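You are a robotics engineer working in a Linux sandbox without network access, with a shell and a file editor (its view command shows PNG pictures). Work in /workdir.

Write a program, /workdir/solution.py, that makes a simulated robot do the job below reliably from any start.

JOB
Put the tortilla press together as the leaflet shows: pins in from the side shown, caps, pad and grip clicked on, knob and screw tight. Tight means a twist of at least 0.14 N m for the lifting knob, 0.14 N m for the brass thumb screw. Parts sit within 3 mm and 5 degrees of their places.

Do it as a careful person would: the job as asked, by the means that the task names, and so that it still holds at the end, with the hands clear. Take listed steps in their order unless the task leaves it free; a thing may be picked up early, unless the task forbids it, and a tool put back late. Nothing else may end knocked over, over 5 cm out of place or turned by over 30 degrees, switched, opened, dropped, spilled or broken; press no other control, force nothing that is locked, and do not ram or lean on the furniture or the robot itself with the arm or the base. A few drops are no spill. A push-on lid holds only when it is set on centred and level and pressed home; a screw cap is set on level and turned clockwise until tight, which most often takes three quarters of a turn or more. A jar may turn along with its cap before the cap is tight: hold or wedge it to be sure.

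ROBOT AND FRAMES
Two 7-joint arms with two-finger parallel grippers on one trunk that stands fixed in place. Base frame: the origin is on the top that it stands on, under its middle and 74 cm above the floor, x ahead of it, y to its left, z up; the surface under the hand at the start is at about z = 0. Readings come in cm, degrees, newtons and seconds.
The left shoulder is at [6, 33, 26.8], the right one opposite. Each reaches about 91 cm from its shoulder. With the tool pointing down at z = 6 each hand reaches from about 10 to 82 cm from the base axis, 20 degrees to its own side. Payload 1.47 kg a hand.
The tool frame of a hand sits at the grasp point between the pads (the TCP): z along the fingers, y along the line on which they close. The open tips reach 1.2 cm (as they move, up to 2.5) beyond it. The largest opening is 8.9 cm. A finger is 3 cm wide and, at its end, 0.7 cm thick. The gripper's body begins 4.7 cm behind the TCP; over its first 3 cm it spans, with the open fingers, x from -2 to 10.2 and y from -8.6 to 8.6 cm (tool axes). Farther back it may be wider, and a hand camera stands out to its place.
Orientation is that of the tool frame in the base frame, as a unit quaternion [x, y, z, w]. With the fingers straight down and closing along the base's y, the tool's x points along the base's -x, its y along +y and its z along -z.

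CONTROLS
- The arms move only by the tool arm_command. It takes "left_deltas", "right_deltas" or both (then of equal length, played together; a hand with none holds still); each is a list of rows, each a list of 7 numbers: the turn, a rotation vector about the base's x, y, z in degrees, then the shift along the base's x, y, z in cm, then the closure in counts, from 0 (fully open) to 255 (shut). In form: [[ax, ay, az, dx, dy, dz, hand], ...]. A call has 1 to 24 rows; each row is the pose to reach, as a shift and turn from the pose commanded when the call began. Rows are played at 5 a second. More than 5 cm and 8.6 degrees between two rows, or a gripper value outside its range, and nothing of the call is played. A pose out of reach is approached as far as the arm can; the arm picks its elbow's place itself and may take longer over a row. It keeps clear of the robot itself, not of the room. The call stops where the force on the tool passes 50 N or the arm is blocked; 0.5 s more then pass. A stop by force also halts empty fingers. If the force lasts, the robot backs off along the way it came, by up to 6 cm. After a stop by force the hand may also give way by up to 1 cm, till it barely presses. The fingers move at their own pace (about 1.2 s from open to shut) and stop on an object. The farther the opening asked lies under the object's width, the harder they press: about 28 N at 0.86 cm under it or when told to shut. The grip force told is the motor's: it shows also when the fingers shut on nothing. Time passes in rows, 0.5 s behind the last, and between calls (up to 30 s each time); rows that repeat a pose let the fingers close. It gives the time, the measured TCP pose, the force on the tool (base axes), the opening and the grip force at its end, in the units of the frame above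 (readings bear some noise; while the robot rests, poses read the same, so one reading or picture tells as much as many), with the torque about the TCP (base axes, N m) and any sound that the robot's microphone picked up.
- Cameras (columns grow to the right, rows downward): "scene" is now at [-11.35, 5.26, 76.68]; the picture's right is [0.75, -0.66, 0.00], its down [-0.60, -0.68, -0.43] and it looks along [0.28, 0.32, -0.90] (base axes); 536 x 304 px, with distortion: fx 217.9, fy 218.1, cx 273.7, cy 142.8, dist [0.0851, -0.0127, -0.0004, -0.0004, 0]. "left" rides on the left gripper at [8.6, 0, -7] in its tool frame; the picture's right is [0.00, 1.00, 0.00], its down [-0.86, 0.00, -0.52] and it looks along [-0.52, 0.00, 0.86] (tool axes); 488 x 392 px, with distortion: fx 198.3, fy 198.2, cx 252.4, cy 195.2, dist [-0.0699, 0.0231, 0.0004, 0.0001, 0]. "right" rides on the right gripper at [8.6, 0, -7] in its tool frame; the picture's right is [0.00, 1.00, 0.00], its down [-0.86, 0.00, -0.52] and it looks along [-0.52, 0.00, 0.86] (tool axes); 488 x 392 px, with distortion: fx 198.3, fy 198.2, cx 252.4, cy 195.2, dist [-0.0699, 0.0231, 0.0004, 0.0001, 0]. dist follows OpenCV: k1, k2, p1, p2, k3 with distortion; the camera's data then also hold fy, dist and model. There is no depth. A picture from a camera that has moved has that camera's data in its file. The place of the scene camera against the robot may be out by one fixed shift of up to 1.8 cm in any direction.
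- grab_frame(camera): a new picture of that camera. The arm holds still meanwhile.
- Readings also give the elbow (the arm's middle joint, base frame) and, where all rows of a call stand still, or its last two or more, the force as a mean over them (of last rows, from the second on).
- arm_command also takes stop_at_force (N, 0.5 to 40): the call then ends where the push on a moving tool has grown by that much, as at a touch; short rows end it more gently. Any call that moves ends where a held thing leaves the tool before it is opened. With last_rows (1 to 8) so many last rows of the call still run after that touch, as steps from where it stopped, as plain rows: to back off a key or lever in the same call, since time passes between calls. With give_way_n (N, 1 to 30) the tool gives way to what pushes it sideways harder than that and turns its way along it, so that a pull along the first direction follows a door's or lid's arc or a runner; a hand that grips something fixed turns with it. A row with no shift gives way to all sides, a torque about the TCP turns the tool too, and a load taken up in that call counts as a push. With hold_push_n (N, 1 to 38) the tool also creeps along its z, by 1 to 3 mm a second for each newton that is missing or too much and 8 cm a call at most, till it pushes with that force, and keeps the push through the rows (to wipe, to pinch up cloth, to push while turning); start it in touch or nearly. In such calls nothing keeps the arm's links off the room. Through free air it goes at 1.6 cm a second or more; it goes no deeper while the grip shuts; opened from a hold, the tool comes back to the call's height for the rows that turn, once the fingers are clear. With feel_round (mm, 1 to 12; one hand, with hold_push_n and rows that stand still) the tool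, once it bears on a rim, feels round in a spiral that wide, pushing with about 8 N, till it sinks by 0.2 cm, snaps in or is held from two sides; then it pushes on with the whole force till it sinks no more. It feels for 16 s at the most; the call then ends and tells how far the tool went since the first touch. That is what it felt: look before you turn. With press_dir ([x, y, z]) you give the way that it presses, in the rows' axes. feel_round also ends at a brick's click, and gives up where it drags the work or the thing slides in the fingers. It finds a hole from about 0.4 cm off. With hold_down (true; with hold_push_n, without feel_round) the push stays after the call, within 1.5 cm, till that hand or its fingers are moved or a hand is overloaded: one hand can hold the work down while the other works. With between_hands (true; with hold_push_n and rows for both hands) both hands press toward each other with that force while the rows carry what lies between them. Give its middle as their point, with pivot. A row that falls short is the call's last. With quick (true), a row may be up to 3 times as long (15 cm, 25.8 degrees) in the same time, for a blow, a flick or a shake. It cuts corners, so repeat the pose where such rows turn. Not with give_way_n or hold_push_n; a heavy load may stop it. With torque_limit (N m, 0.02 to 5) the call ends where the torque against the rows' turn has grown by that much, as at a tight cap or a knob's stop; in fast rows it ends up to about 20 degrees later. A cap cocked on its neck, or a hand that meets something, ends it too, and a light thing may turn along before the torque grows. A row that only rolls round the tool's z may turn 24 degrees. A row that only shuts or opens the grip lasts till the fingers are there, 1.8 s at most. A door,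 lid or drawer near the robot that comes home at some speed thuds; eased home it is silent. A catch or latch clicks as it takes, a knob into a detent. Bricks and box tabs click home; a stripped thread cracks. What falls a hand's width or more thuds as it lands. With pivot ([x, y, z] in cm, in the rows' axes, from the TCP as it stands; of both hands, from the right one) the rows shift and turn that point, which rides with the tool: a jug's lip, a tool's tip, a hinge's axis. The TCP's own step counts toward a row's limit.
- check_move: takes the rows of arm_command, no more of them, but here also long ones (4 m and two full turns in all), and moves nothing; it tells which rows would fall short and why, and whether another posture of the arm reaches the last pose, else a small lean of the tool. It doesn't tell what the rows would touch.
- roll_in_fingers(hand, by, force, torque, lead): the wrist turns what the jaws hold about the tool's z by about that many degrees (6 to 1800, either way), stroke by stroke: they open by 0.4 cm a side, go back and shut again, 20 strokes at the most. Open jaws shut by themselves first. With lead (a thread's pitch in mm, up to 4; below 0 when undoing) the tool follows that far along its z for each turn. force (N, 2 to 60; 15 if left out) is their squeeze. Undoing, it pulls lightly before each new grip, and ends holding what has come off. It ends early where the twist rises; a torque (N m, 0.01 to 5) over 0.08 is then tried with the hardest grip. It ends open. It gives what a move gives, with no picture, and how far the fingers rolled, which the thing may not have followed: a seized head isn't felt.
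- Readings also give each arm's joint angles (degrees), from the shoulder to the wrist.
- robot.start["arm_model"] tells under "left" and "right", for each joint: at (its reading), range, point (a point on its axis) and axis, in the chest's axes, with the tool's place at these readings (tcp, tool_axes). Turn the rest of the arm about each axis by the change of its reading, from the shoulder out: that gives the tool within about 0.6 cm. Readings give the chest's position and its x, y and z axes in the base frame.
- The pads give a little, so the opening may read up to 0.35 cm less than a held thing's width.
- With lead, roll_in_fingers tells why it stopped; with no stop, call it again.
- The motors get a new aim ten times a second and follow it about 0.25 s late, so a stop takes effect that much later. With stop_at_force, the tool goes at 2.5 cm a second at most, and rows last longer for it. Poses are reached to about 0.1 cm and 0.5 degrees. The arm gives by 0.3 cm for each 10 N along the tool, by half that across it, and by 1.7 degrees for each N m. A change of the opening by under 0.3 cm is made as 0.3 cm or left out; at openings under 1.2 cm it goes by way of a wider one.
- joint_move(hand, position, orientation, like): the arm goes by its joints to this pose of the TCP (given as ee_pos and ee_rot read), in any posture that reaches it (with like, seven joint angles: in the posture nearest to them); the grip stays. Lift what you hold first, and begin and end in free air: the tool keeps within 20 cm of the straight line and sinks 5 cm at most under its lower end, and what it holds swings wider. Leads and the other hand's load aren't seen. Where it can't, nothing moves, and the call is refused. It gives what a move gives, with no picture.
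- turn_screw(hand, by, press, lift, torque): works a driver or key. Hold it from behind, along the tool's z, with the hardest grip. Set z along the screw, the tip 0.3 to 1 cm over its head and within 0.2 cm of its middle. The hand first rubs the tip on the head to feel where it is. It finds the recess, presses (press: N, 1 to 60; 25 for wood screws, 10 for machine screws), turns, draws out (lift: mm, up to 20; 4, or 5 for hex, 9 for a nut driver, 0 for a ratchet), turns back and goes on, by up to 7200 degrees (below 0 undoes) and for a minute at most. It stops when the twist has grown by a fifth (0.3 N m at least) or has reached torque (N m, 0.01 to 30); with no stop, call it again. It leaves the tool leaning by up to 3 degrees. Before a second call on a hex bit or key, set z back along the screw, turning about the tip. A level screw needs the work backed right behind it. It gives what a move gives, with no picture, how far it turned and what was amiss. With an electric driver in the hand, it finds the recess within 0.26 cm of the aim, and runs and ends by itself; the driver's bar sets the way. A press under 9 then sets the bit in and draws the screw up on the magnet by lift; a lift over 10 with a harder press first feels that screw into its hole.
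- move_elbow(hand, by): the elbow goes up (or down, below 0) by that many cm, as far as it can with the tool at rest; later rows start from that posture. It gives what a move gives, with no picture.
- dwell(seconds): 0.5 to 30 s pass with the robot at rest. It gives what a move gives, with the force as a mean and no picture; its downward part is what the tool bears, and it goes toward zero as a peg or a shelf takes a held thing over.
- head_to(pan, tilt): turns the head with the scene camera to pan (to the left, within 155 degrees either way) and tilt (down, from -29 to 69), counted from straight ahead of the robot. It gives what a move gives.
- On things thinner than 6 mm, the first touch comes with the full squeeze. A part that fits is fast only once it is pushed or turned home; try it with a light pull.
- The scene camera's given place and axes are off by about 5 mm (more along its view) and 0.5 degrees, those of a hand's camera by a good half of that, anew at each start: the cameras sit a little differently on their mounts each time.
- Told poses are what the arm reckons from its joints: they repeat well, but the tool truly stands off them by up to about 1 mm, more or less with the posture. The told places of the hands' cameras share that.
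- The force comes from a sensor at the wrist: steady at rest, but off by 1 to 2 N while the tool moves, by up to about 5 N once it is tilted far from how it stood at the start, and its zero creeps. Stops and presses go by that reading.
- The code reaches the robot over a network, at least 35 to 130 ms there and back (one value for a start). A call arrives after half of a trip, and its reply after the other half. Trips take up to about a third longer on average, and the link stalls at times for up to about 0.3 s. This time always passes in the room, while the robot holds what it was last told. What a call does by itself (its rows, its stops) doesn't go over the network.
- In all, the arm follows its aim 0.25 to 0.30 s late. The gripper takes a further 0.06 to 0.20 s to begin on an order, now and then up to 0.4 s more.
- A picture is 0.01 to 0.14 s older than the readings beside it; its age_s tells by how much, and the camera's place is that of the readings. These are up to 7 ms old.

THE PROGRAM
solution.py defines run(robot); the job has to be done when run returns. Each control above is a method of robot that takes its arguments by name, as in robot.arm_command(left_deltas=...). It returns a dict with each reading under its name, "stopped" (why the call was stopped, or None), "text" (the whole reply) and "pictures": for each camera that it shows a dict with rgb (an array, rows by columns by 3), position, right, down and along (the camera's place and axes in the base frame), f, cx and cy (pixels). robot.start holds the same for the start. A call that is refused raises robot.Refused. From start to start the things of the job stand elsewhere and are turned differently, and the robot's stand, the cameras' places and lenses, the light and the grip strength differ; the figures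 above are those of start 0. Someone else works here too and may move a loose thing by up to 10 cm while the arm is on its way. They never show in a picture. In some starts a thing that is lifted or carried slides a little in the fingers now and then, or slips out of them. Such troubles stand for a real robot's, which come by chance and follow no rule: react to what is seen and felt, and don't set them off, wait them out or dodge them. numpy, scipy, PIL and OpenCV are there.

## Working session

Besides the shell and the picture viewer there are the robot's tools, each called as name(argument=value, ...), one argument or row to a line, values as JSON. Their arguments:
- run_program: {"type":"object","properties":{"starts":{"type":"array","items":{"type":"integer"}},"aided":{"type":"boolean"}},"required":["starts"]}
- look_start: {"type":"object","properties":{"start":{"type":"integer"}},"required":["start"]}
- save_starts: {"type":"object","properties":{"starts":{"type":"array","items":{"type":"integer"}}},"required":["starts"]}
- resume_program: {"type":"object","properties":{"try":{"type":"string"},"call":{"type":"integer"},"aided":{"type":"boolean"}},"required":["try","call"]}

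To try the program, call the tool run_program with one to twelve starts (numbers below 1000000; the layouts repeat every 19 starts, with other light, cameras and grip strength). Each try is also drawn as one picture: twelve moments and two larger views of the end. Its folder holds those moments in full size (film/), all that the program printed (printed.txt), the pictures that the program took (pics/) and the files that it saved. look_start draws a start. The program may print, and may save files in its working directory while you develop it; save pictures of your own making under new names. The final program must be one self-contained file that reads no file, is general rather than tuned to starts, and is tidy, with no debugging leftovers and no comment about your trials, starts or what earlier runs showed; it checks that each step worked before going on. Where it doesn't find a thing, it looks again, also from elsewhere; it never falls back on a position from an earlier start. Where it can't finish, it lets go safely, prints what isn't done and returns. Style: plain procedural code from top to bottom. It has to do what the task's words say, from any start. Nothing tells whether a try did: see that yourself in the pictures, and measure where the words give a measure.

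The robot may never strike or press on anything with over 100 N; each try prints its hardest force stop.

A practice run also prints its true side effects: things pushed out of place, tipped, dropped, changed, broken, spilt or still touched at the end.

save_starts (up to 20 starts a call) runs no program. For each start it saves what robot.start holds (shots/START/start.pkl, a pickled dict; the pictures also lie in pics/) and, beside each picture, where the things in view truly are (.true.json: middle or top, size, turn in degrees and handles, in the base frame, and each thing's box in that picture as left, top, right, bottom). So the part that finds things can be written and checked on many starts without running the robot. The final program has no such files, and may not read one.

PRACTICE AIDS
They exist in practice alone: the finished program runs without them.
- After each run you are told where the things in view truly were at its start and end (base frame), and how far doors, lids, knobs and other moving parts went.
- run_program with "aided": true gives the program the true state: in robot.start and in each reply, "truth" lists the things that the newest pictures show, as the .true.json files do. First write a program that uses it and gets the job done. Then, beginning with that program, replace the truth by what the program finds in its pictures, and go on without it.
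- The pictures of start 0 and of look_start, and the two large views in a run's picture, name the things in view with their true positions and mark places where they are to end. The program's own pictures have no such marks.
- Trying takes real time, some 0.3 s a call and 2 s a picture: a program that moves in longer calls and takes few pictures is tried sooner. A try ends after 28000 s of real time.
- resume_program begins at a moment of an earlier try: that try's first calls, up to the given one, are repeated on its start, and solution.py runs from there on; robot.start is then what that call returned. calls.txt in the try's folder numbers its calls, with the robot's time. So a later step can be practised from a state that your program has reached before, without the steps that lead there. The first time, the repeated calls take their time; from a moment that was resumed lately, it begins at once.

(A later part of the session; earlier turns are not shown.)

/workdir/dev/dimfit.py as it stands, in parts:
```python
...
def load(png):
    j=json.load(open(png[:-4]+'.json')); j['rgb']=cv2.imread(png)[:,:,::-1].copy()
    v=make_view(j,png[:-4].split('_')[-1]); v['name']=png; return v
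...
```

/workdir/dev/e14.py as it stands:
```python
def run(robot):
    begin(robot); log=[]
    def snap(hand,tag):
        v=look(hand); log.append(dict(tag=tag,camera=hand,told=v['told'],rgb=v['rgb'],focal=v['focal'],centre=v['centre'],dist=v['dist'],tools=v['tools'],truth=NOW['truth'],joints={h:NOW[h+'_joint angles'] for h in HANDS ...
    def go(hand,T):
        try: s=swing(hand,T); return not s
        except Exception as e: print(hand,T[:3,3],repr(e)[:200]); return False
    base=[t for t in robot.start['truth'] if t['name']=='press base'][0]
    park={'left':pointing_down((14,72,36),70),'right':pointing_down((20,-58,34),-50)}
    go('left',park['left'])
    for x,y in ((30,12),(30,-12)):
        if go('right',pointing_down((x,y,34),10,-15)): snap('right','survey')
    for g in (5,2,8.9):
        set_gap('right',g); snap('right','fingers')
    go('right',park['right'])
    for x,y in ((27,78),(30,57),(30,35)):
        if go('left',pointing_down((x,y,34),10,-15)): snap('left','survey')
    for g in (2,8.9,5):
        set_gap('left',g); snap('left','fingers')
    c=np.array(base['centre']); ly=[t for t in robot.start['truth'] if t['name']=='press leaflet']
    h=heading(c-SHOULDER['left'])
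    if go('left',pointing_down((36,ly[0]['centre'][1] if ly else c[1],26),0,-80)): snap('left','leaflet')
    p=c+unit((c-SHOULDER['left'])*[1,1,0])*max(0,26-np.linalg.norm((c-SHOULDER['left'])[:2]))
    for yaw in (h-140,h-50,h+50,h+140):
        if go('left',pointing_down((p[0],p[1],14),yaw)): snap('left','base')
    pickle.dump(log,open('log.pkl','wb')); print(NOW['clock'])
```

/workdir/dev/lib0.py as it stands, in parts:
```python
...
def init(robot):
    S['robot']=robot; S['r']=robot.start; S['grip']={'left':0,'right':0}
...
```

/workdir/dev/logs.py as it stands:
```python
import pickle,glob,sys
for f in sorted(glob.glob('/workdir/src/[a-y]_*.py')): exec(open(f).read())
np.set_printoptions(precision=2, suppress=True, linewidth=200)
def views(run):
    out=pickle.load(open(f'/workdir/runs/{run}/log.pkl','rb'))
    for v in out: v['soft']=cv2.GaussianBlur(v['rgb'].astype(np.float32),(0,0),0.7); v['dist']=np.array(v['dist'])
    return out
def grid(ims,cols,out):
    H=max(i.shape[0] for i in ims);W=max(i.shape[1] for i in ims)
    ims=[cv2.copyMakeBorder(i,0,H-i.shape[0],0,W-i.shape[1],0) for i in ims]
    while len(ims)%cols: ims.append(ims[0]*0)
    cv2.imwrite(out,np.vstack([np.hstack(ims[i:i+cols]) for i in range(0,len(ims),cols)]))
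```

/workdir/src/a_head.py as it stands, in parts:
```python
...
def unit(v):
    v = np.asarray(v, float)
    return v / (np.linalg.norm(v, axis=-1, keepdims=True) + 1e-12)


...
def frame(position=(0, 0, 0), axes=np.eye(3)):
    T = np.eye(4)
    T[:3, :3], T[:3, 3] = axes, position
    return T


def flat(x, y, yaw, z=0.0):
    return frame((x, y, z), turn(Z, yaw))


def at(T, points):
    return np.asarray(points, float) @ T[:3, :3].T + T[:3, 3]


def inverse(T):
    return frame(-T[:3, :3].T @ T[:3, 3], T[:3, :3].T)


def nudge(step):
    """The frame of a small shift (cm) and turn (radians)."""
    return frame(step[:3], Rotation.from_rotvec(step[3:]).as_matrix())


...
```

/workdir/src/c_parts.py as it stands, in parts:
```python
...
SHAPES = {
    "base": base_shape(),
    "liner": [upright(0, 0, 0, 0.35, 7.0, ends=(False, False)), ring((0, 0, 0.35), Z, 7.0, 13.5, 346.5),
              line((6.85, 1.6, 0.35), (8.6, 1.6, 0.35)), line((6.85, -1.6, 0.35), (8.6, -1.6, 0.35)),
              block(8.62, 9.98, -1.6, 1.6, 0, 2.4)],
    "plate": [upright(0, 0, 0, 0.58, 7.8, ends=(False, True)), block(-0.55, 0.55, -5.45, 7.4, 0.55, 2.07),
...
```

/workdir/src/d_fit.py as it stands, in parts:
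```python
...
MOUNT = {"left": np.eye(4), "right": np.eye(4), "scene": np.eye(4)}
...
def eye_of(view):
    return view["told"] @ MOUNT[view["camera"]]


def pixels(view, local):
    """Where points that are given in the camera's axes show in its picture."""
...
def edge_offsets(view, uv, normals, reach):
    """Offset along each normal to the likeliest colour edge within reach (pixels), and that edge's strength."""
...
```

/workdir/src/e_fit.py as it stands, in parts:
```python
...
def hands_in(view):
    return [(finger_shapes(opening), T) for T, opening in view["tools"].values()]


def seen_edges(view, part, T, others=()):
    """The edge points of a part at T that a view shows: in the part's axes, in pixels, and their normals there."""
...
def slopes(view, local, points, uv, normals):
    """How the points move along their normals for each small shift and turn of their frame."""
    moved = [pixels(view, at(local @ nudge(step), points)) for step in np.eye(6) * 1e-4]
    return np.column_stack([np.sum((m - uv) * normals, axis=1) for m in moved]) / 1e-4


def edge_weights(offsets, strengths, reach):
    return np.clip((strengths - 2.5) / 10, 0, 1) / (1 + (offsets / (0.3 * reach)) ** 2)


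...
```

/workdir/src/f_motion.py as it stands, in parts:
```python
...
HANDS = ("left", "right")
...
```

View /workdir/v/a.png

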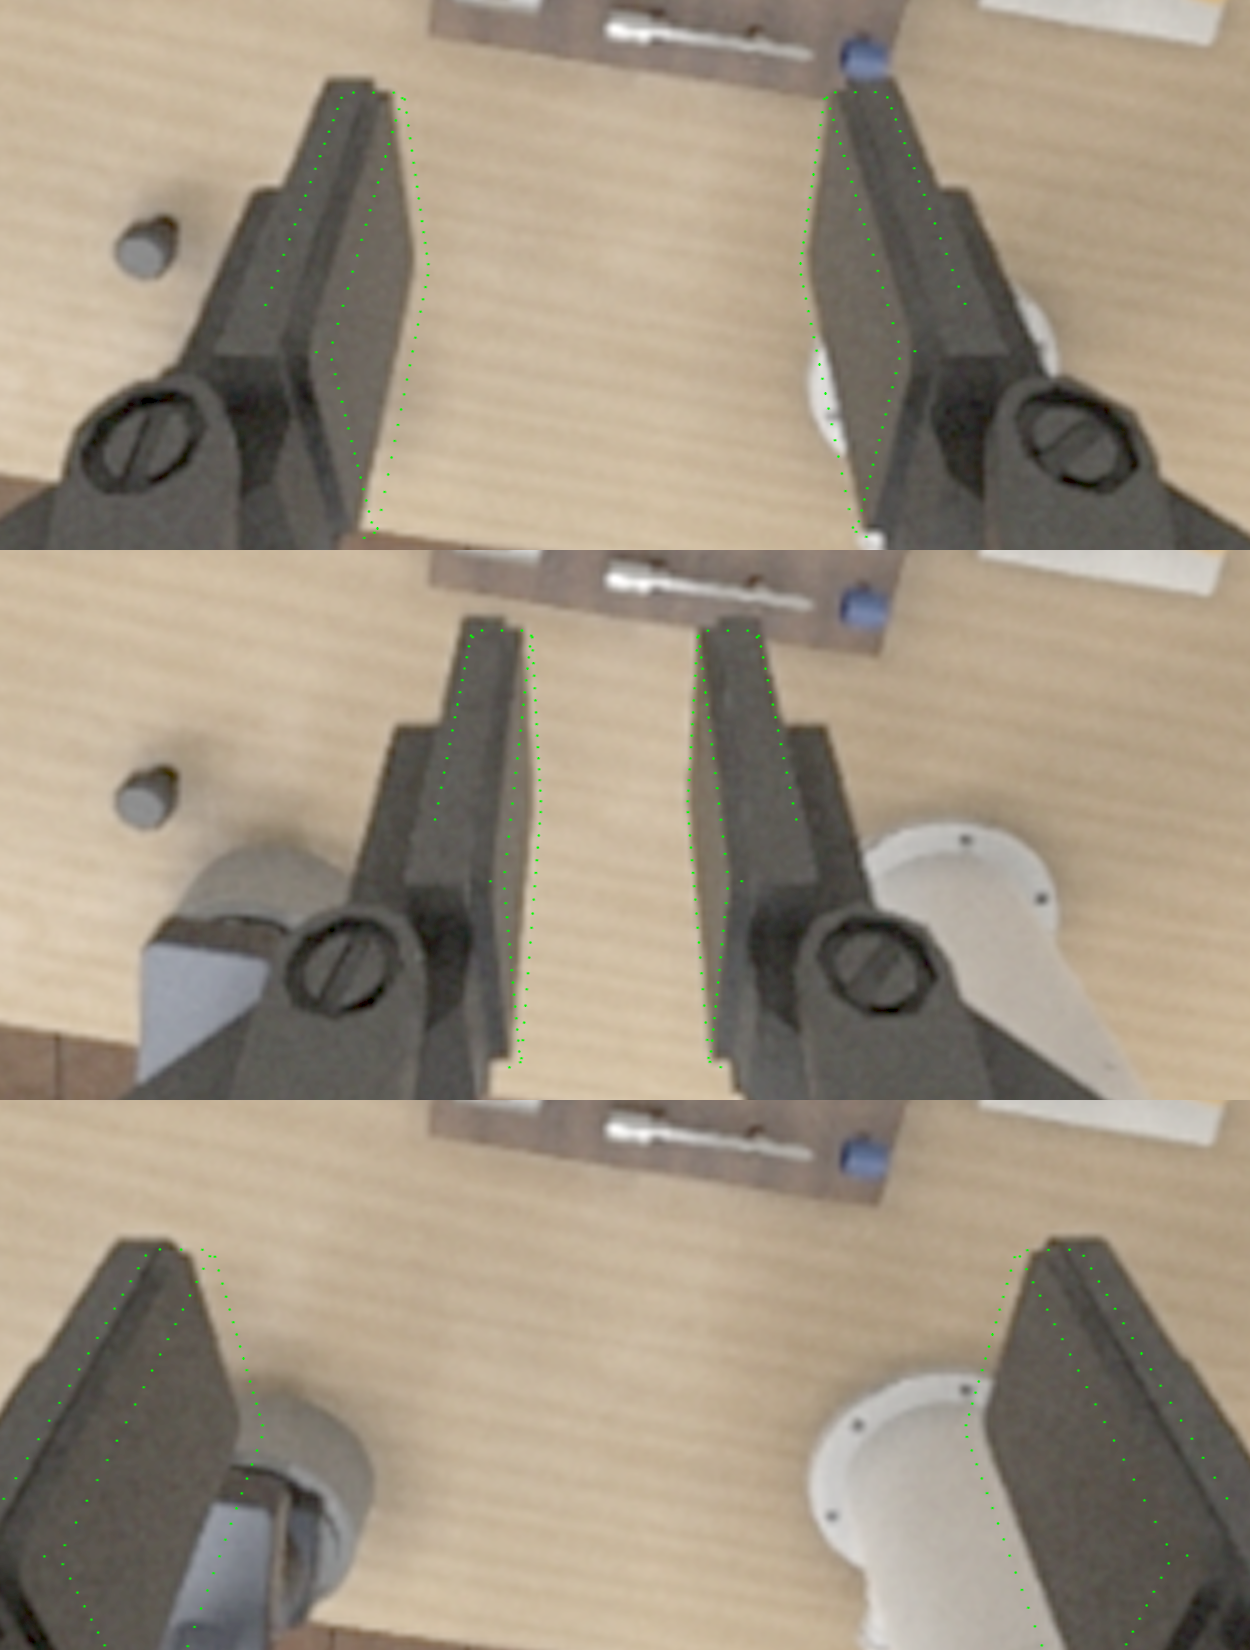

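```bash
cd /workdir; cat > dev/f7.py <<'EOF'
exec(open('/workdir/dev/logs.py').read())
S=[0,2,3,4,5,6,7,8,9,10,11,12]
def fingers(g,p):
    tip=np.sqrt(p['L']**2-(p['o']-(8.9-g)/2)**2)-p['L']+p['t0']; P=[];A=[]
    for s in (-1,1):
        y=g/2+p['y0']
        for a,b,n in (((-1.2,y,tip-p['a']),(1.2,y,tip-p['a']),10),((-p['w'],y,tip-3.3),(-p['w'],y,tip-.4),12),((p['w2'],y+.3,tip),(p['w2'],y+.6,tip),3),
                    ((p['w2'],y+p['t'],tip-1.3),(p['w2'],y+p['t'],tip-.2),7),((p['w3'],y+p['t2'],tip-3.0),(p['w3'],y+p['t2'],tip-2.1),6),((p['w3'],y+.95,tip-p['h']),(p['w3'],y+1.1,tip-p['h']),2)):
            a=np.array(a)*[1,s,1]; b=np.array(b)*[1,s,1]; P.append(np.linspace(a,b,n)); A.append(np.tile(unit(b-a),(n,1)))
    return np.vstack(P),np.vstack(A)
def mask(g):
    m=np.ones(80,bool).reshape(2,40)
    if g>6: m[:,32:]=False
    return m.ravel()
par=dict(L=5.5,o=3.55,t0=2.55,y0=0,a=.1,w=1.42,w2=1.5,t=.72,w3=1.2,t2=1.25,h=1.8)
sig=dict(L=.001,o=.1,t0=.2,y0=.05,a=.1,w=.2,w2=.001,t=.1,w3=.001,t2=.2,h=.3)
data={s:views(f'021_start{s}') for s in S}
# multi-view reference for the left cameras
ref={}
for s in S:
    vs=[v for v in data[s] if v['tag']=='base']; t=[t for v in vs for t in v['truth'] if t['name']=='press base'][0]
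    B=flat(*t['centre'][:2],t['yaw']); m=np.zeros(6); pv=np.zeros((4,3))
    for reach in (8,6,4,3,2,1.5,1.5):
        H=np.zeros((24,24)); g=np.zeros(24); MOUNT['left']=nudge(m)
        for i,v in enumerate(vs):
            Bi=frame(pv[i])@B; P,uv,n=seen_edges(v,SHAPES['base'],Bi,hands_in(v)); off,st=edge_offsets(v,uv,n,reach); loc=inverse(eye_of(v))@Bi
            J=np.zeros((len(P),24)); J[:,:6]=slopes(v,loc,P,uv,n); J[:,6:12]=-slopes(v,np.eye(4),at(loc,P),uv,n); J[:,12+3*i:15+3*i]=J[:,:3]@B[:3,:3].T
            w=edge_weights(off,st,reach)*.5; H+=J.T@(J*w[:,None]); g+=J.T@(w*off)
        pr=np.r_[1,1,.07,.002,.002,.1,[.25]*3,[.005]*3,[.02]*12]; cur=np.r_[0,0,B[2,3],0,0,0,m,pv.ravel()]
        Hs=H+np.diag(1/pr**2); d=np.linalg.solve(Hs,g-cur/pr**2); B=B@nudge(d[:6]); m+=d[6:12]; pv+=d[12:].reshape(4,3)
    ref[s]=m; print(s,'ref',m[:3],np.degrees(m[3:]),'B err',B[:3,3]-[*t['centre'][:2],0],'sd',np.sqrt(np.diag(np.linalg.inv(Hs)))[6:9])
cams=[(s,h) for s in S for h in HANDS]; M={c:(ref[c[0]].copy() if c[1]=='left' else np.zeros(6)) for c in cams}; names=list(sig); N=len(names); x0=np.array([par[n] for n in names])
def system(c,reach,withpar=True):
    H=np.zeros((N+6,N+6)); g=np.zeros(N+6); rs=[]
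    for v in data[c[0]]:
        if v['camera']!=c[1] or v['tag']!='fingers': continue
        T,gp=v['tools'][c[1]]; loc=inverse(v['told']@nudge(M[c]))@T; P,A=fingers(gp,par); k=mask(gp); P,A=P[k],A[k]
        uv=pixels(v,at(loc,P)); n=unit(pixels(v,at(loc,P+.01*A))-uv)[:,::-1]*[1,-1]; off,st=edge_offsets(v,uv,n,reach)
        J=np.zeros((len(P),N+6)); J[:,N:]=-slopes(v,np.eye(4),at(loc,P),uv,n)
        for i,nm in enumerate(names): J[:,i]=np.sum((pixels(v,at(loc,fingers(gp,{**par,nm:par[nm]+1e-4})[0][k]))-uv)*n,1)/1e-4
        w=edge_weights(off,st,reach)*2; H+=J.T@(J*w[:,None]); g+=J.T@(w*off); rs.append(abs(off))
    return H,g,np.median(np.concatenate(rs))
for reach in (8,6,4,3,2,1.5,1.5,1.5):
    H=np.zeros((N+6*len(cams),)*2); g=np.zeros(len(H)); pr=[sig[n] for n in names]; cur=list(np.array([par[n] for n in names])-x0); rs=[]
    for j,c in enumerate(cams):
        h,gg,r=system(c,reach); idx=np.r_[:N,N+6*j:N+6*j+6]; H[np.ix_(idx,idx)]+=h; g[idx]+=gg; rs.append(r)
        if c[1]=='left': pr+=[.04,.04,.06,.002,.002,.002]; cur+=list(M[c]-ref[c[0]])
        else: pr+=[.2]*3+[.004]*3; cur+=list(M[c])
    pr=np.array(pr); d=np.linalg.solve(H+np.diag(1/pr**2),g-np.array(cur)/pr**2)
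    for i,n in enumerate(names): par[n]+=d[i]
    for j,c in enumerate(cams): M[c]+=d[N+6*j:N+6*j+6]
print({k:round(v,3) for k,v in par.items()},np.array(rs))
print('mean',np.mean(list(M.values()),0)*[1,1,1,57,57,57],'sd',np.std(list(M.values()),0)*[1,1,1,57,57,57])
for s in S:
    c=(s,'left'); M[c]=np.zeros(6); pr=np.array([.2]*3+[.004]*3)
    for reach in (8,6,4,3,2,1.5,1.5):
        h,gg,r=system(c,reach); M[c]+=np.linalg.solve(h[N:,N:]+np.diag(1/pr**2),gg[N:]-M[c]/pr**2)
    v=[v for v in data[s] if v['camera']=='left'][0]; C=inverse(v['tools']['left'][0])@v['told']; p=np.array([[0,0,3.],[9,0,3]])
    print(s,'fingers-ref',(M[c]-ref[s])*[1,1,1,57,57,57],'at tips',(at(C@nudge(M[c])@inverse(nudge(ref[s]))@inverse(C),p)-p).ravel())
EOF
python3 dev/f7.py
```

```text
0 ref [-0.08  0.25  0.25] [0.27 0.13 0.1 ] B err [0.04 0.   0.01] sd [0.06 0.06 0.06]
2 ref [ 0.09 -0.12 -0.22] [0.01 0.11 0.05] B err [ 0.12 -0.12 -0.01] sd [0.05 0.05 0.06]
3 ref [ 0.21 -0.43 -0.02] [-0.69 -0.26 -0.2 ] B err [0.08 0.01 0.02] sd [0.07 0.05 0.06]
4 ref [ 0.2  -0.07 -0.3 ] [ 0.12  0.03 -0.03] B err [-0.02  0.07 -0.02] sd [0.06 0.05 0.06]
5 ref [ 0.32 -0.13  0.1 ] [ 0.34 -0.12 -0.14] B err [-0.06 -0.02  0.01] sd [0.05 0.05 0.06]
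6 ref [ 0.09  0.08 -0.2 ] [ 0.   -0.06 -0.06] B err [-0.13  0.03 -0.02] sd [0.06 0.05 0.06]
7 ref [ 0.29  0.11 -0.26] [-0.16  0.16  0.03] B err [-0.02  0.06 -0.02] sd [0.06 0.05 0.06]
8 ref [ 0.01  0.05 -0.24] [0.15 0.25 0.15] B err [ 0.02  0.09 -0.02] sd [0.06 0.05 0.06]
9 ref [0.68 0.08 0.25] [ 0.16 -0.92 -0.71] B err [-0.07 -0.06  0.02] sd [0.06 0.06 0.06]
10 ref [-0.16 -0.08 -0.19] [ 0.04 -0.07 -0.  ] B err [ 0.03  0.02 -0.01] sd [0.05 0.05 0.06]
11 ref [-0.01 -0.08 -0.  ] [-0.09  0.02  0.02] B err [-0.08  0.01  0.  ] sd [0.05 0.05 0.06]
12 ref [-0.   -0.12  0.19] [0.11 0.33 0.2 ] B err [ 0.06 -0.11  0.02] sd [0.06 0.05 0.06]
{'L': np.float64(5.5), 'o': np.float64(3.551), 't0': np.float64(2.241), 'y0': np.float64(0.018), 'a': np.float64(-0.076), 'w': np.float64(1.5), 'w2': np.float64(1.501), 't': np.float64(0.685), 'w3': np.float64(1.2), 't2': np.float64(1.188), 'h': np.float64(1.461)} [0.26 0.18 0.15 0.16 0.28 0.2  0.12 0.25 0.19 0.15 0.16 0.13 0.13 0.15 0.2  0.16 0.3  0.13 0.14 0.13 0.18 0.14 0.29 0.15]
mean [ 0.1   0.08 -0.01 -0.04 -0.02 -0.  ] sd [0.19 0.18 0.28 0.23 0.22 0.15]
0 fingers-ref [-0.09 -0.11  0.35 -0.35  0.02  0.05] at tips [-0.15 -0.09  0.31 -0.15 -0.09  0.36]
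2 fingers-ref [-0.03  0.17 -0.01 -0.04 -0.04 -0.08] at tips [-0.15 -0.04 -0.1  -0.15 -0.04 -0.09]
3 fingers-ref [-0.19  0.3   0.19  0.8   0.35  0.31] at tips [-0.21 -0.12  0.14 -0.21 -0.1   0.01]
4 fingers-ref [ 0.09  0.07 -0.05 -0.21 -0.02  0.1 ] at tips [-0.07  0.08 -0.11 -0.07  0.09 -0.08]
5 fingers-ref [ 0.02 -0.04 -0.02 -0.29  0.04 -0.13] at tips [-0.01  0.03 -0.04 -0.01  0.01  0.01]
6 fingers-ref [ 0.04 -0.04 -0.03 -0.03  0.09 -0.16] at tips [ 0.05  0.07 -0.01  0.05  0.04 -0.  ]
7 fingers-ref [ 0.06  0.08 -0.11  0.02  0.03  0.19] at tips [-0.01  0.06 -0.14 -0.01  0.08 -0.14]
8 fingers-ref [ 0.07  0.09  0.02 -0.12 -0.12 -0.09] at tips [-0.1   0.04 -0.05 -0.11  0.04 -0.03]
9 fingers-ref [-0.46 -0.38 -0.44 -0.15  0.79  0.48] at tips [ 0.53 -0.3  -0.2   0.53 -0.3  -0.17]
10 fingers-ref [-0.03  0.17  0.03 -0.11  0.07 -0.04] at tips [-0.18 -0.01 -0.07 -0.18 -0.02 -0.06]
11 fingers-ref [-0.02 -0.03 -0.01  0.15 -0.02  0.08] at tips [ 0.05 -0.03  0.03  0.05 -0.01  0.01]
12 fingers-ref [-0.06  0.05  0.06  0.05 -0.17  0.01] at tips [-0.07 -0.09  0.03 -0.07 -0.08  0.02]
```

```bash
cd /workdir; python3 - <<'EOF'
s=open('dev/f7.py').read()
s=s.replace("B=flat(*t['centre'][:2],t['yaw']); m=np.zeros(6)","B=flat(*t['centre'][:2],t['yaw']); m=np.array(INIT.get(s,np.zeros(6)))")
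s=s.replace("ref={}","ref={}; import os; INIT=pickle.load(open('/tmp/init.pkl','rb')) if os.path.exists('/tmp/init.pkl') else {}")
s=s.replace("    for reach in (8,6,4,3,2,1.5,1.5):\n        H=np.zeros((24,24))","    for reach in ((4,3,2,1.5,1.5,1.5,1.5) if INIT else (8,6,4,3,2,1.5,1.5)):\n        H=np.zeros((24,24))")
s+='''
pickle.dump({s:M[(s,'left')] for s in S},open('/tmp/init.pkl','wb'))
ims=[]
for s in (0,12):
  for v in data[s]:
    if v['camera']!='left' or v['tag']!='fingers': continue
    T,gp=v['tools']['left']; uv=pixels(v,at(inverse(v['told']@nudge(M[(s,'left')]))@T,fingers(gp,par)[0][mask(gp)]))
    im=cv2.resize(v['rgb'][:,:,::-1],None,fx=4,fy=4,interpolation=cv2.INTER_CUBIC); im=(255*(im/255.)**0.6).astype(np.uint8)
    for u in uv: cv2.circle(im,tuple(int(round(x*16)) for x in (u+.5)*4-.5),14,(0,255,0),-1,cv2.LINE_AA,4)
    ims.append(im[205*4:320*4,140*4:365*4])
grid([ims[i] for i in (0,3,1,4,2,5)],2,'/workdir/v/a.png')
'''
open('dev/f7.py','w').write(s)
EOF
python3 dev/f7.py >/dev/null; python3 dev/f7.py
```

```text
0 ref [-0.11  0.13  0.65] [-0.21  0.03  0.04] B err [-0.1  -0.02  0.04] sd [0.05 0.05 0.06]
2 ref [ 0.08 -0.12 -0.22] [0.02 0.12 0.05] B err [ 0.12 -0.12 -0.01] sd [0.05 0.05 0.06]
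3 ref [ 0.08 -0.18  0.18] [0.34 0.1  0.04] B err [ 0.07 -0.01  0.02] sd [0.06 0.05 0.06]
4 ref [ 0.2  -0.07 -0.3 ] [ 0.12  0.02 -0.03] B err [-0.02  0.07 -0.02] sd [0.06 0.05 0.06]
5 ref [ 0.31 -0.1   0.11] [ 0.44 -0.1  -0.13] B err [-0.08 -0.02  0.01] sd [0.05 0.05 0.06]
6 ref [ 0.09  0.08 -0.2 ] [ 0.   -0.06 -0.06] B err [-0.13  0.03 -0.02] sd [0.06 0.05 0.06]
7 ref [ 0.29  0.11 -0.26] [-0.16  0.16  0.02] B err [-0.02  0.07 -0.02] sd [0.06 0.05 0.06]
8 ref [ 0.01  0.05 -0.23] [0.14 0.25 0.15] B err [ 0.02  0.09 -0.02] sd [0.05 0.05 0.06]
9 ref [ 0.06 -0.13 -0.19] [0.32 0.34 0.18] B err [-0.08 -0.04 -0.01] sd [0.07 0.07 0.06]
10 ref [-0.16 -0.08 -0.19] [ 0.04 -0.06 -0.  ] B err [ 0.03  0.02 -0.01] sd [0.05 0.05 0.06]
11 ref [-0.   -0.07 -0.  ] [-0.08  0.02  0.01] B err [-0.07  0.01  0.  ] sd [0.05 0.05 0.06]
12 ref [-0.   -0.12  0.19] [0.11 0.33 0.2 ] B err [ 0.05 -0.11  0.02] sd [0.06 0.05 0.06]
{'L': np.float64(5.5), 'o': np.float64(3.553), 't0': np.float64(2.292), 'y0': np.float64(0.018), 'a': np.float64(-0.096), 'w': np.float64(1.514), 'w2': np.float64(1.501), 't': np.float64(0.679), 'w3': np.float64(1.2), 't2': np.float64(1.182), 'h': np.float64(1.461)} [0.27 0.19 0.14 0.14 0.22 0.19 0.13 0.24 0.19 0.13 0.17 0.13 0.14 0.14 0.22 0.15 0.58 0.12 0.14 0.13 0.18 0.13 0.3  0.16]
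mean [0.08 0.06 0.02 0.01 0.05 0.01] sd [0.16 0.17 0.27 0.17 0.14 0.14]
0 fingers-ref [-0.06 -0.02  0.02  0.14  0.13  0.11] at tips [ 0.03 -0.04  0.04  0.03 -0.03  0.02]
2 fingers-ref [-0.03  0.14  0.06 -0.04 -0.05 -0.08] at tips [-0.16 -0.04 -0.03 -0.16 -0.04 -0.02]
3 fingers-ref [-0.06  0.03  0.06 -0.21 -0.01  0.06] at tips [-0.09 -0.06  0.01 -0.09 -0.05  0.04]
4 fingers-ref [ 0.08  0.05  0.01 -0.2  -0.02  0.1 ] at tips [-0.08  0.08 -0.05 -0.08  0.09 -0.02]
5 fingers-ref [ 0.02 -0.09  0.03 -0.39  0.02 -0.14] at tips [-0.01  0.03  0.01 -0.01  0.01  0.08]
6 fingers-ref [ 0.04 -0.07  0.03 -0.02  0.08 -0.16] at tips [0.04 0.06 0.06 0.04 0.04 0.06]
7 fingers-ref [ 0.06  0.06 -0.05  0.03  0.02  0.2 ] at tips [-0.02  0.06 -0.07 -0.02  0.08 -0.08]
8 fingers-ref [ 0.07  0.07  0.07 -0.09 -0.12 -0.09] at tips [-0.11  0.04  0.01 -0.11  0.04  0.03]
9 fingers-ref [ 0.17 -0.17  0.03 -0.31 -0.44 -0.35] at tips [0.08 0.08 0.07 0.08 0.07 0.12]
10 fingers-ref [-0.03  0.14  0.1  -0.1   0.08 -0.04] at tips [-0.19 -0.01 -0.01 -0.19 -0.02  0.01]
11 fingers-ref [-0.02 -0.05  0.06  0.15 -0.01  0.08] at tips [ 0.04 -0.03  0.1   0.04 -0.01  0.07]
12 fingers-ref [-0.06  0.03  0.12  0.06 -0.16  0.01] at tips [-0.08 -0.09  0.09 -0.08 -0.08  0.09]
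```

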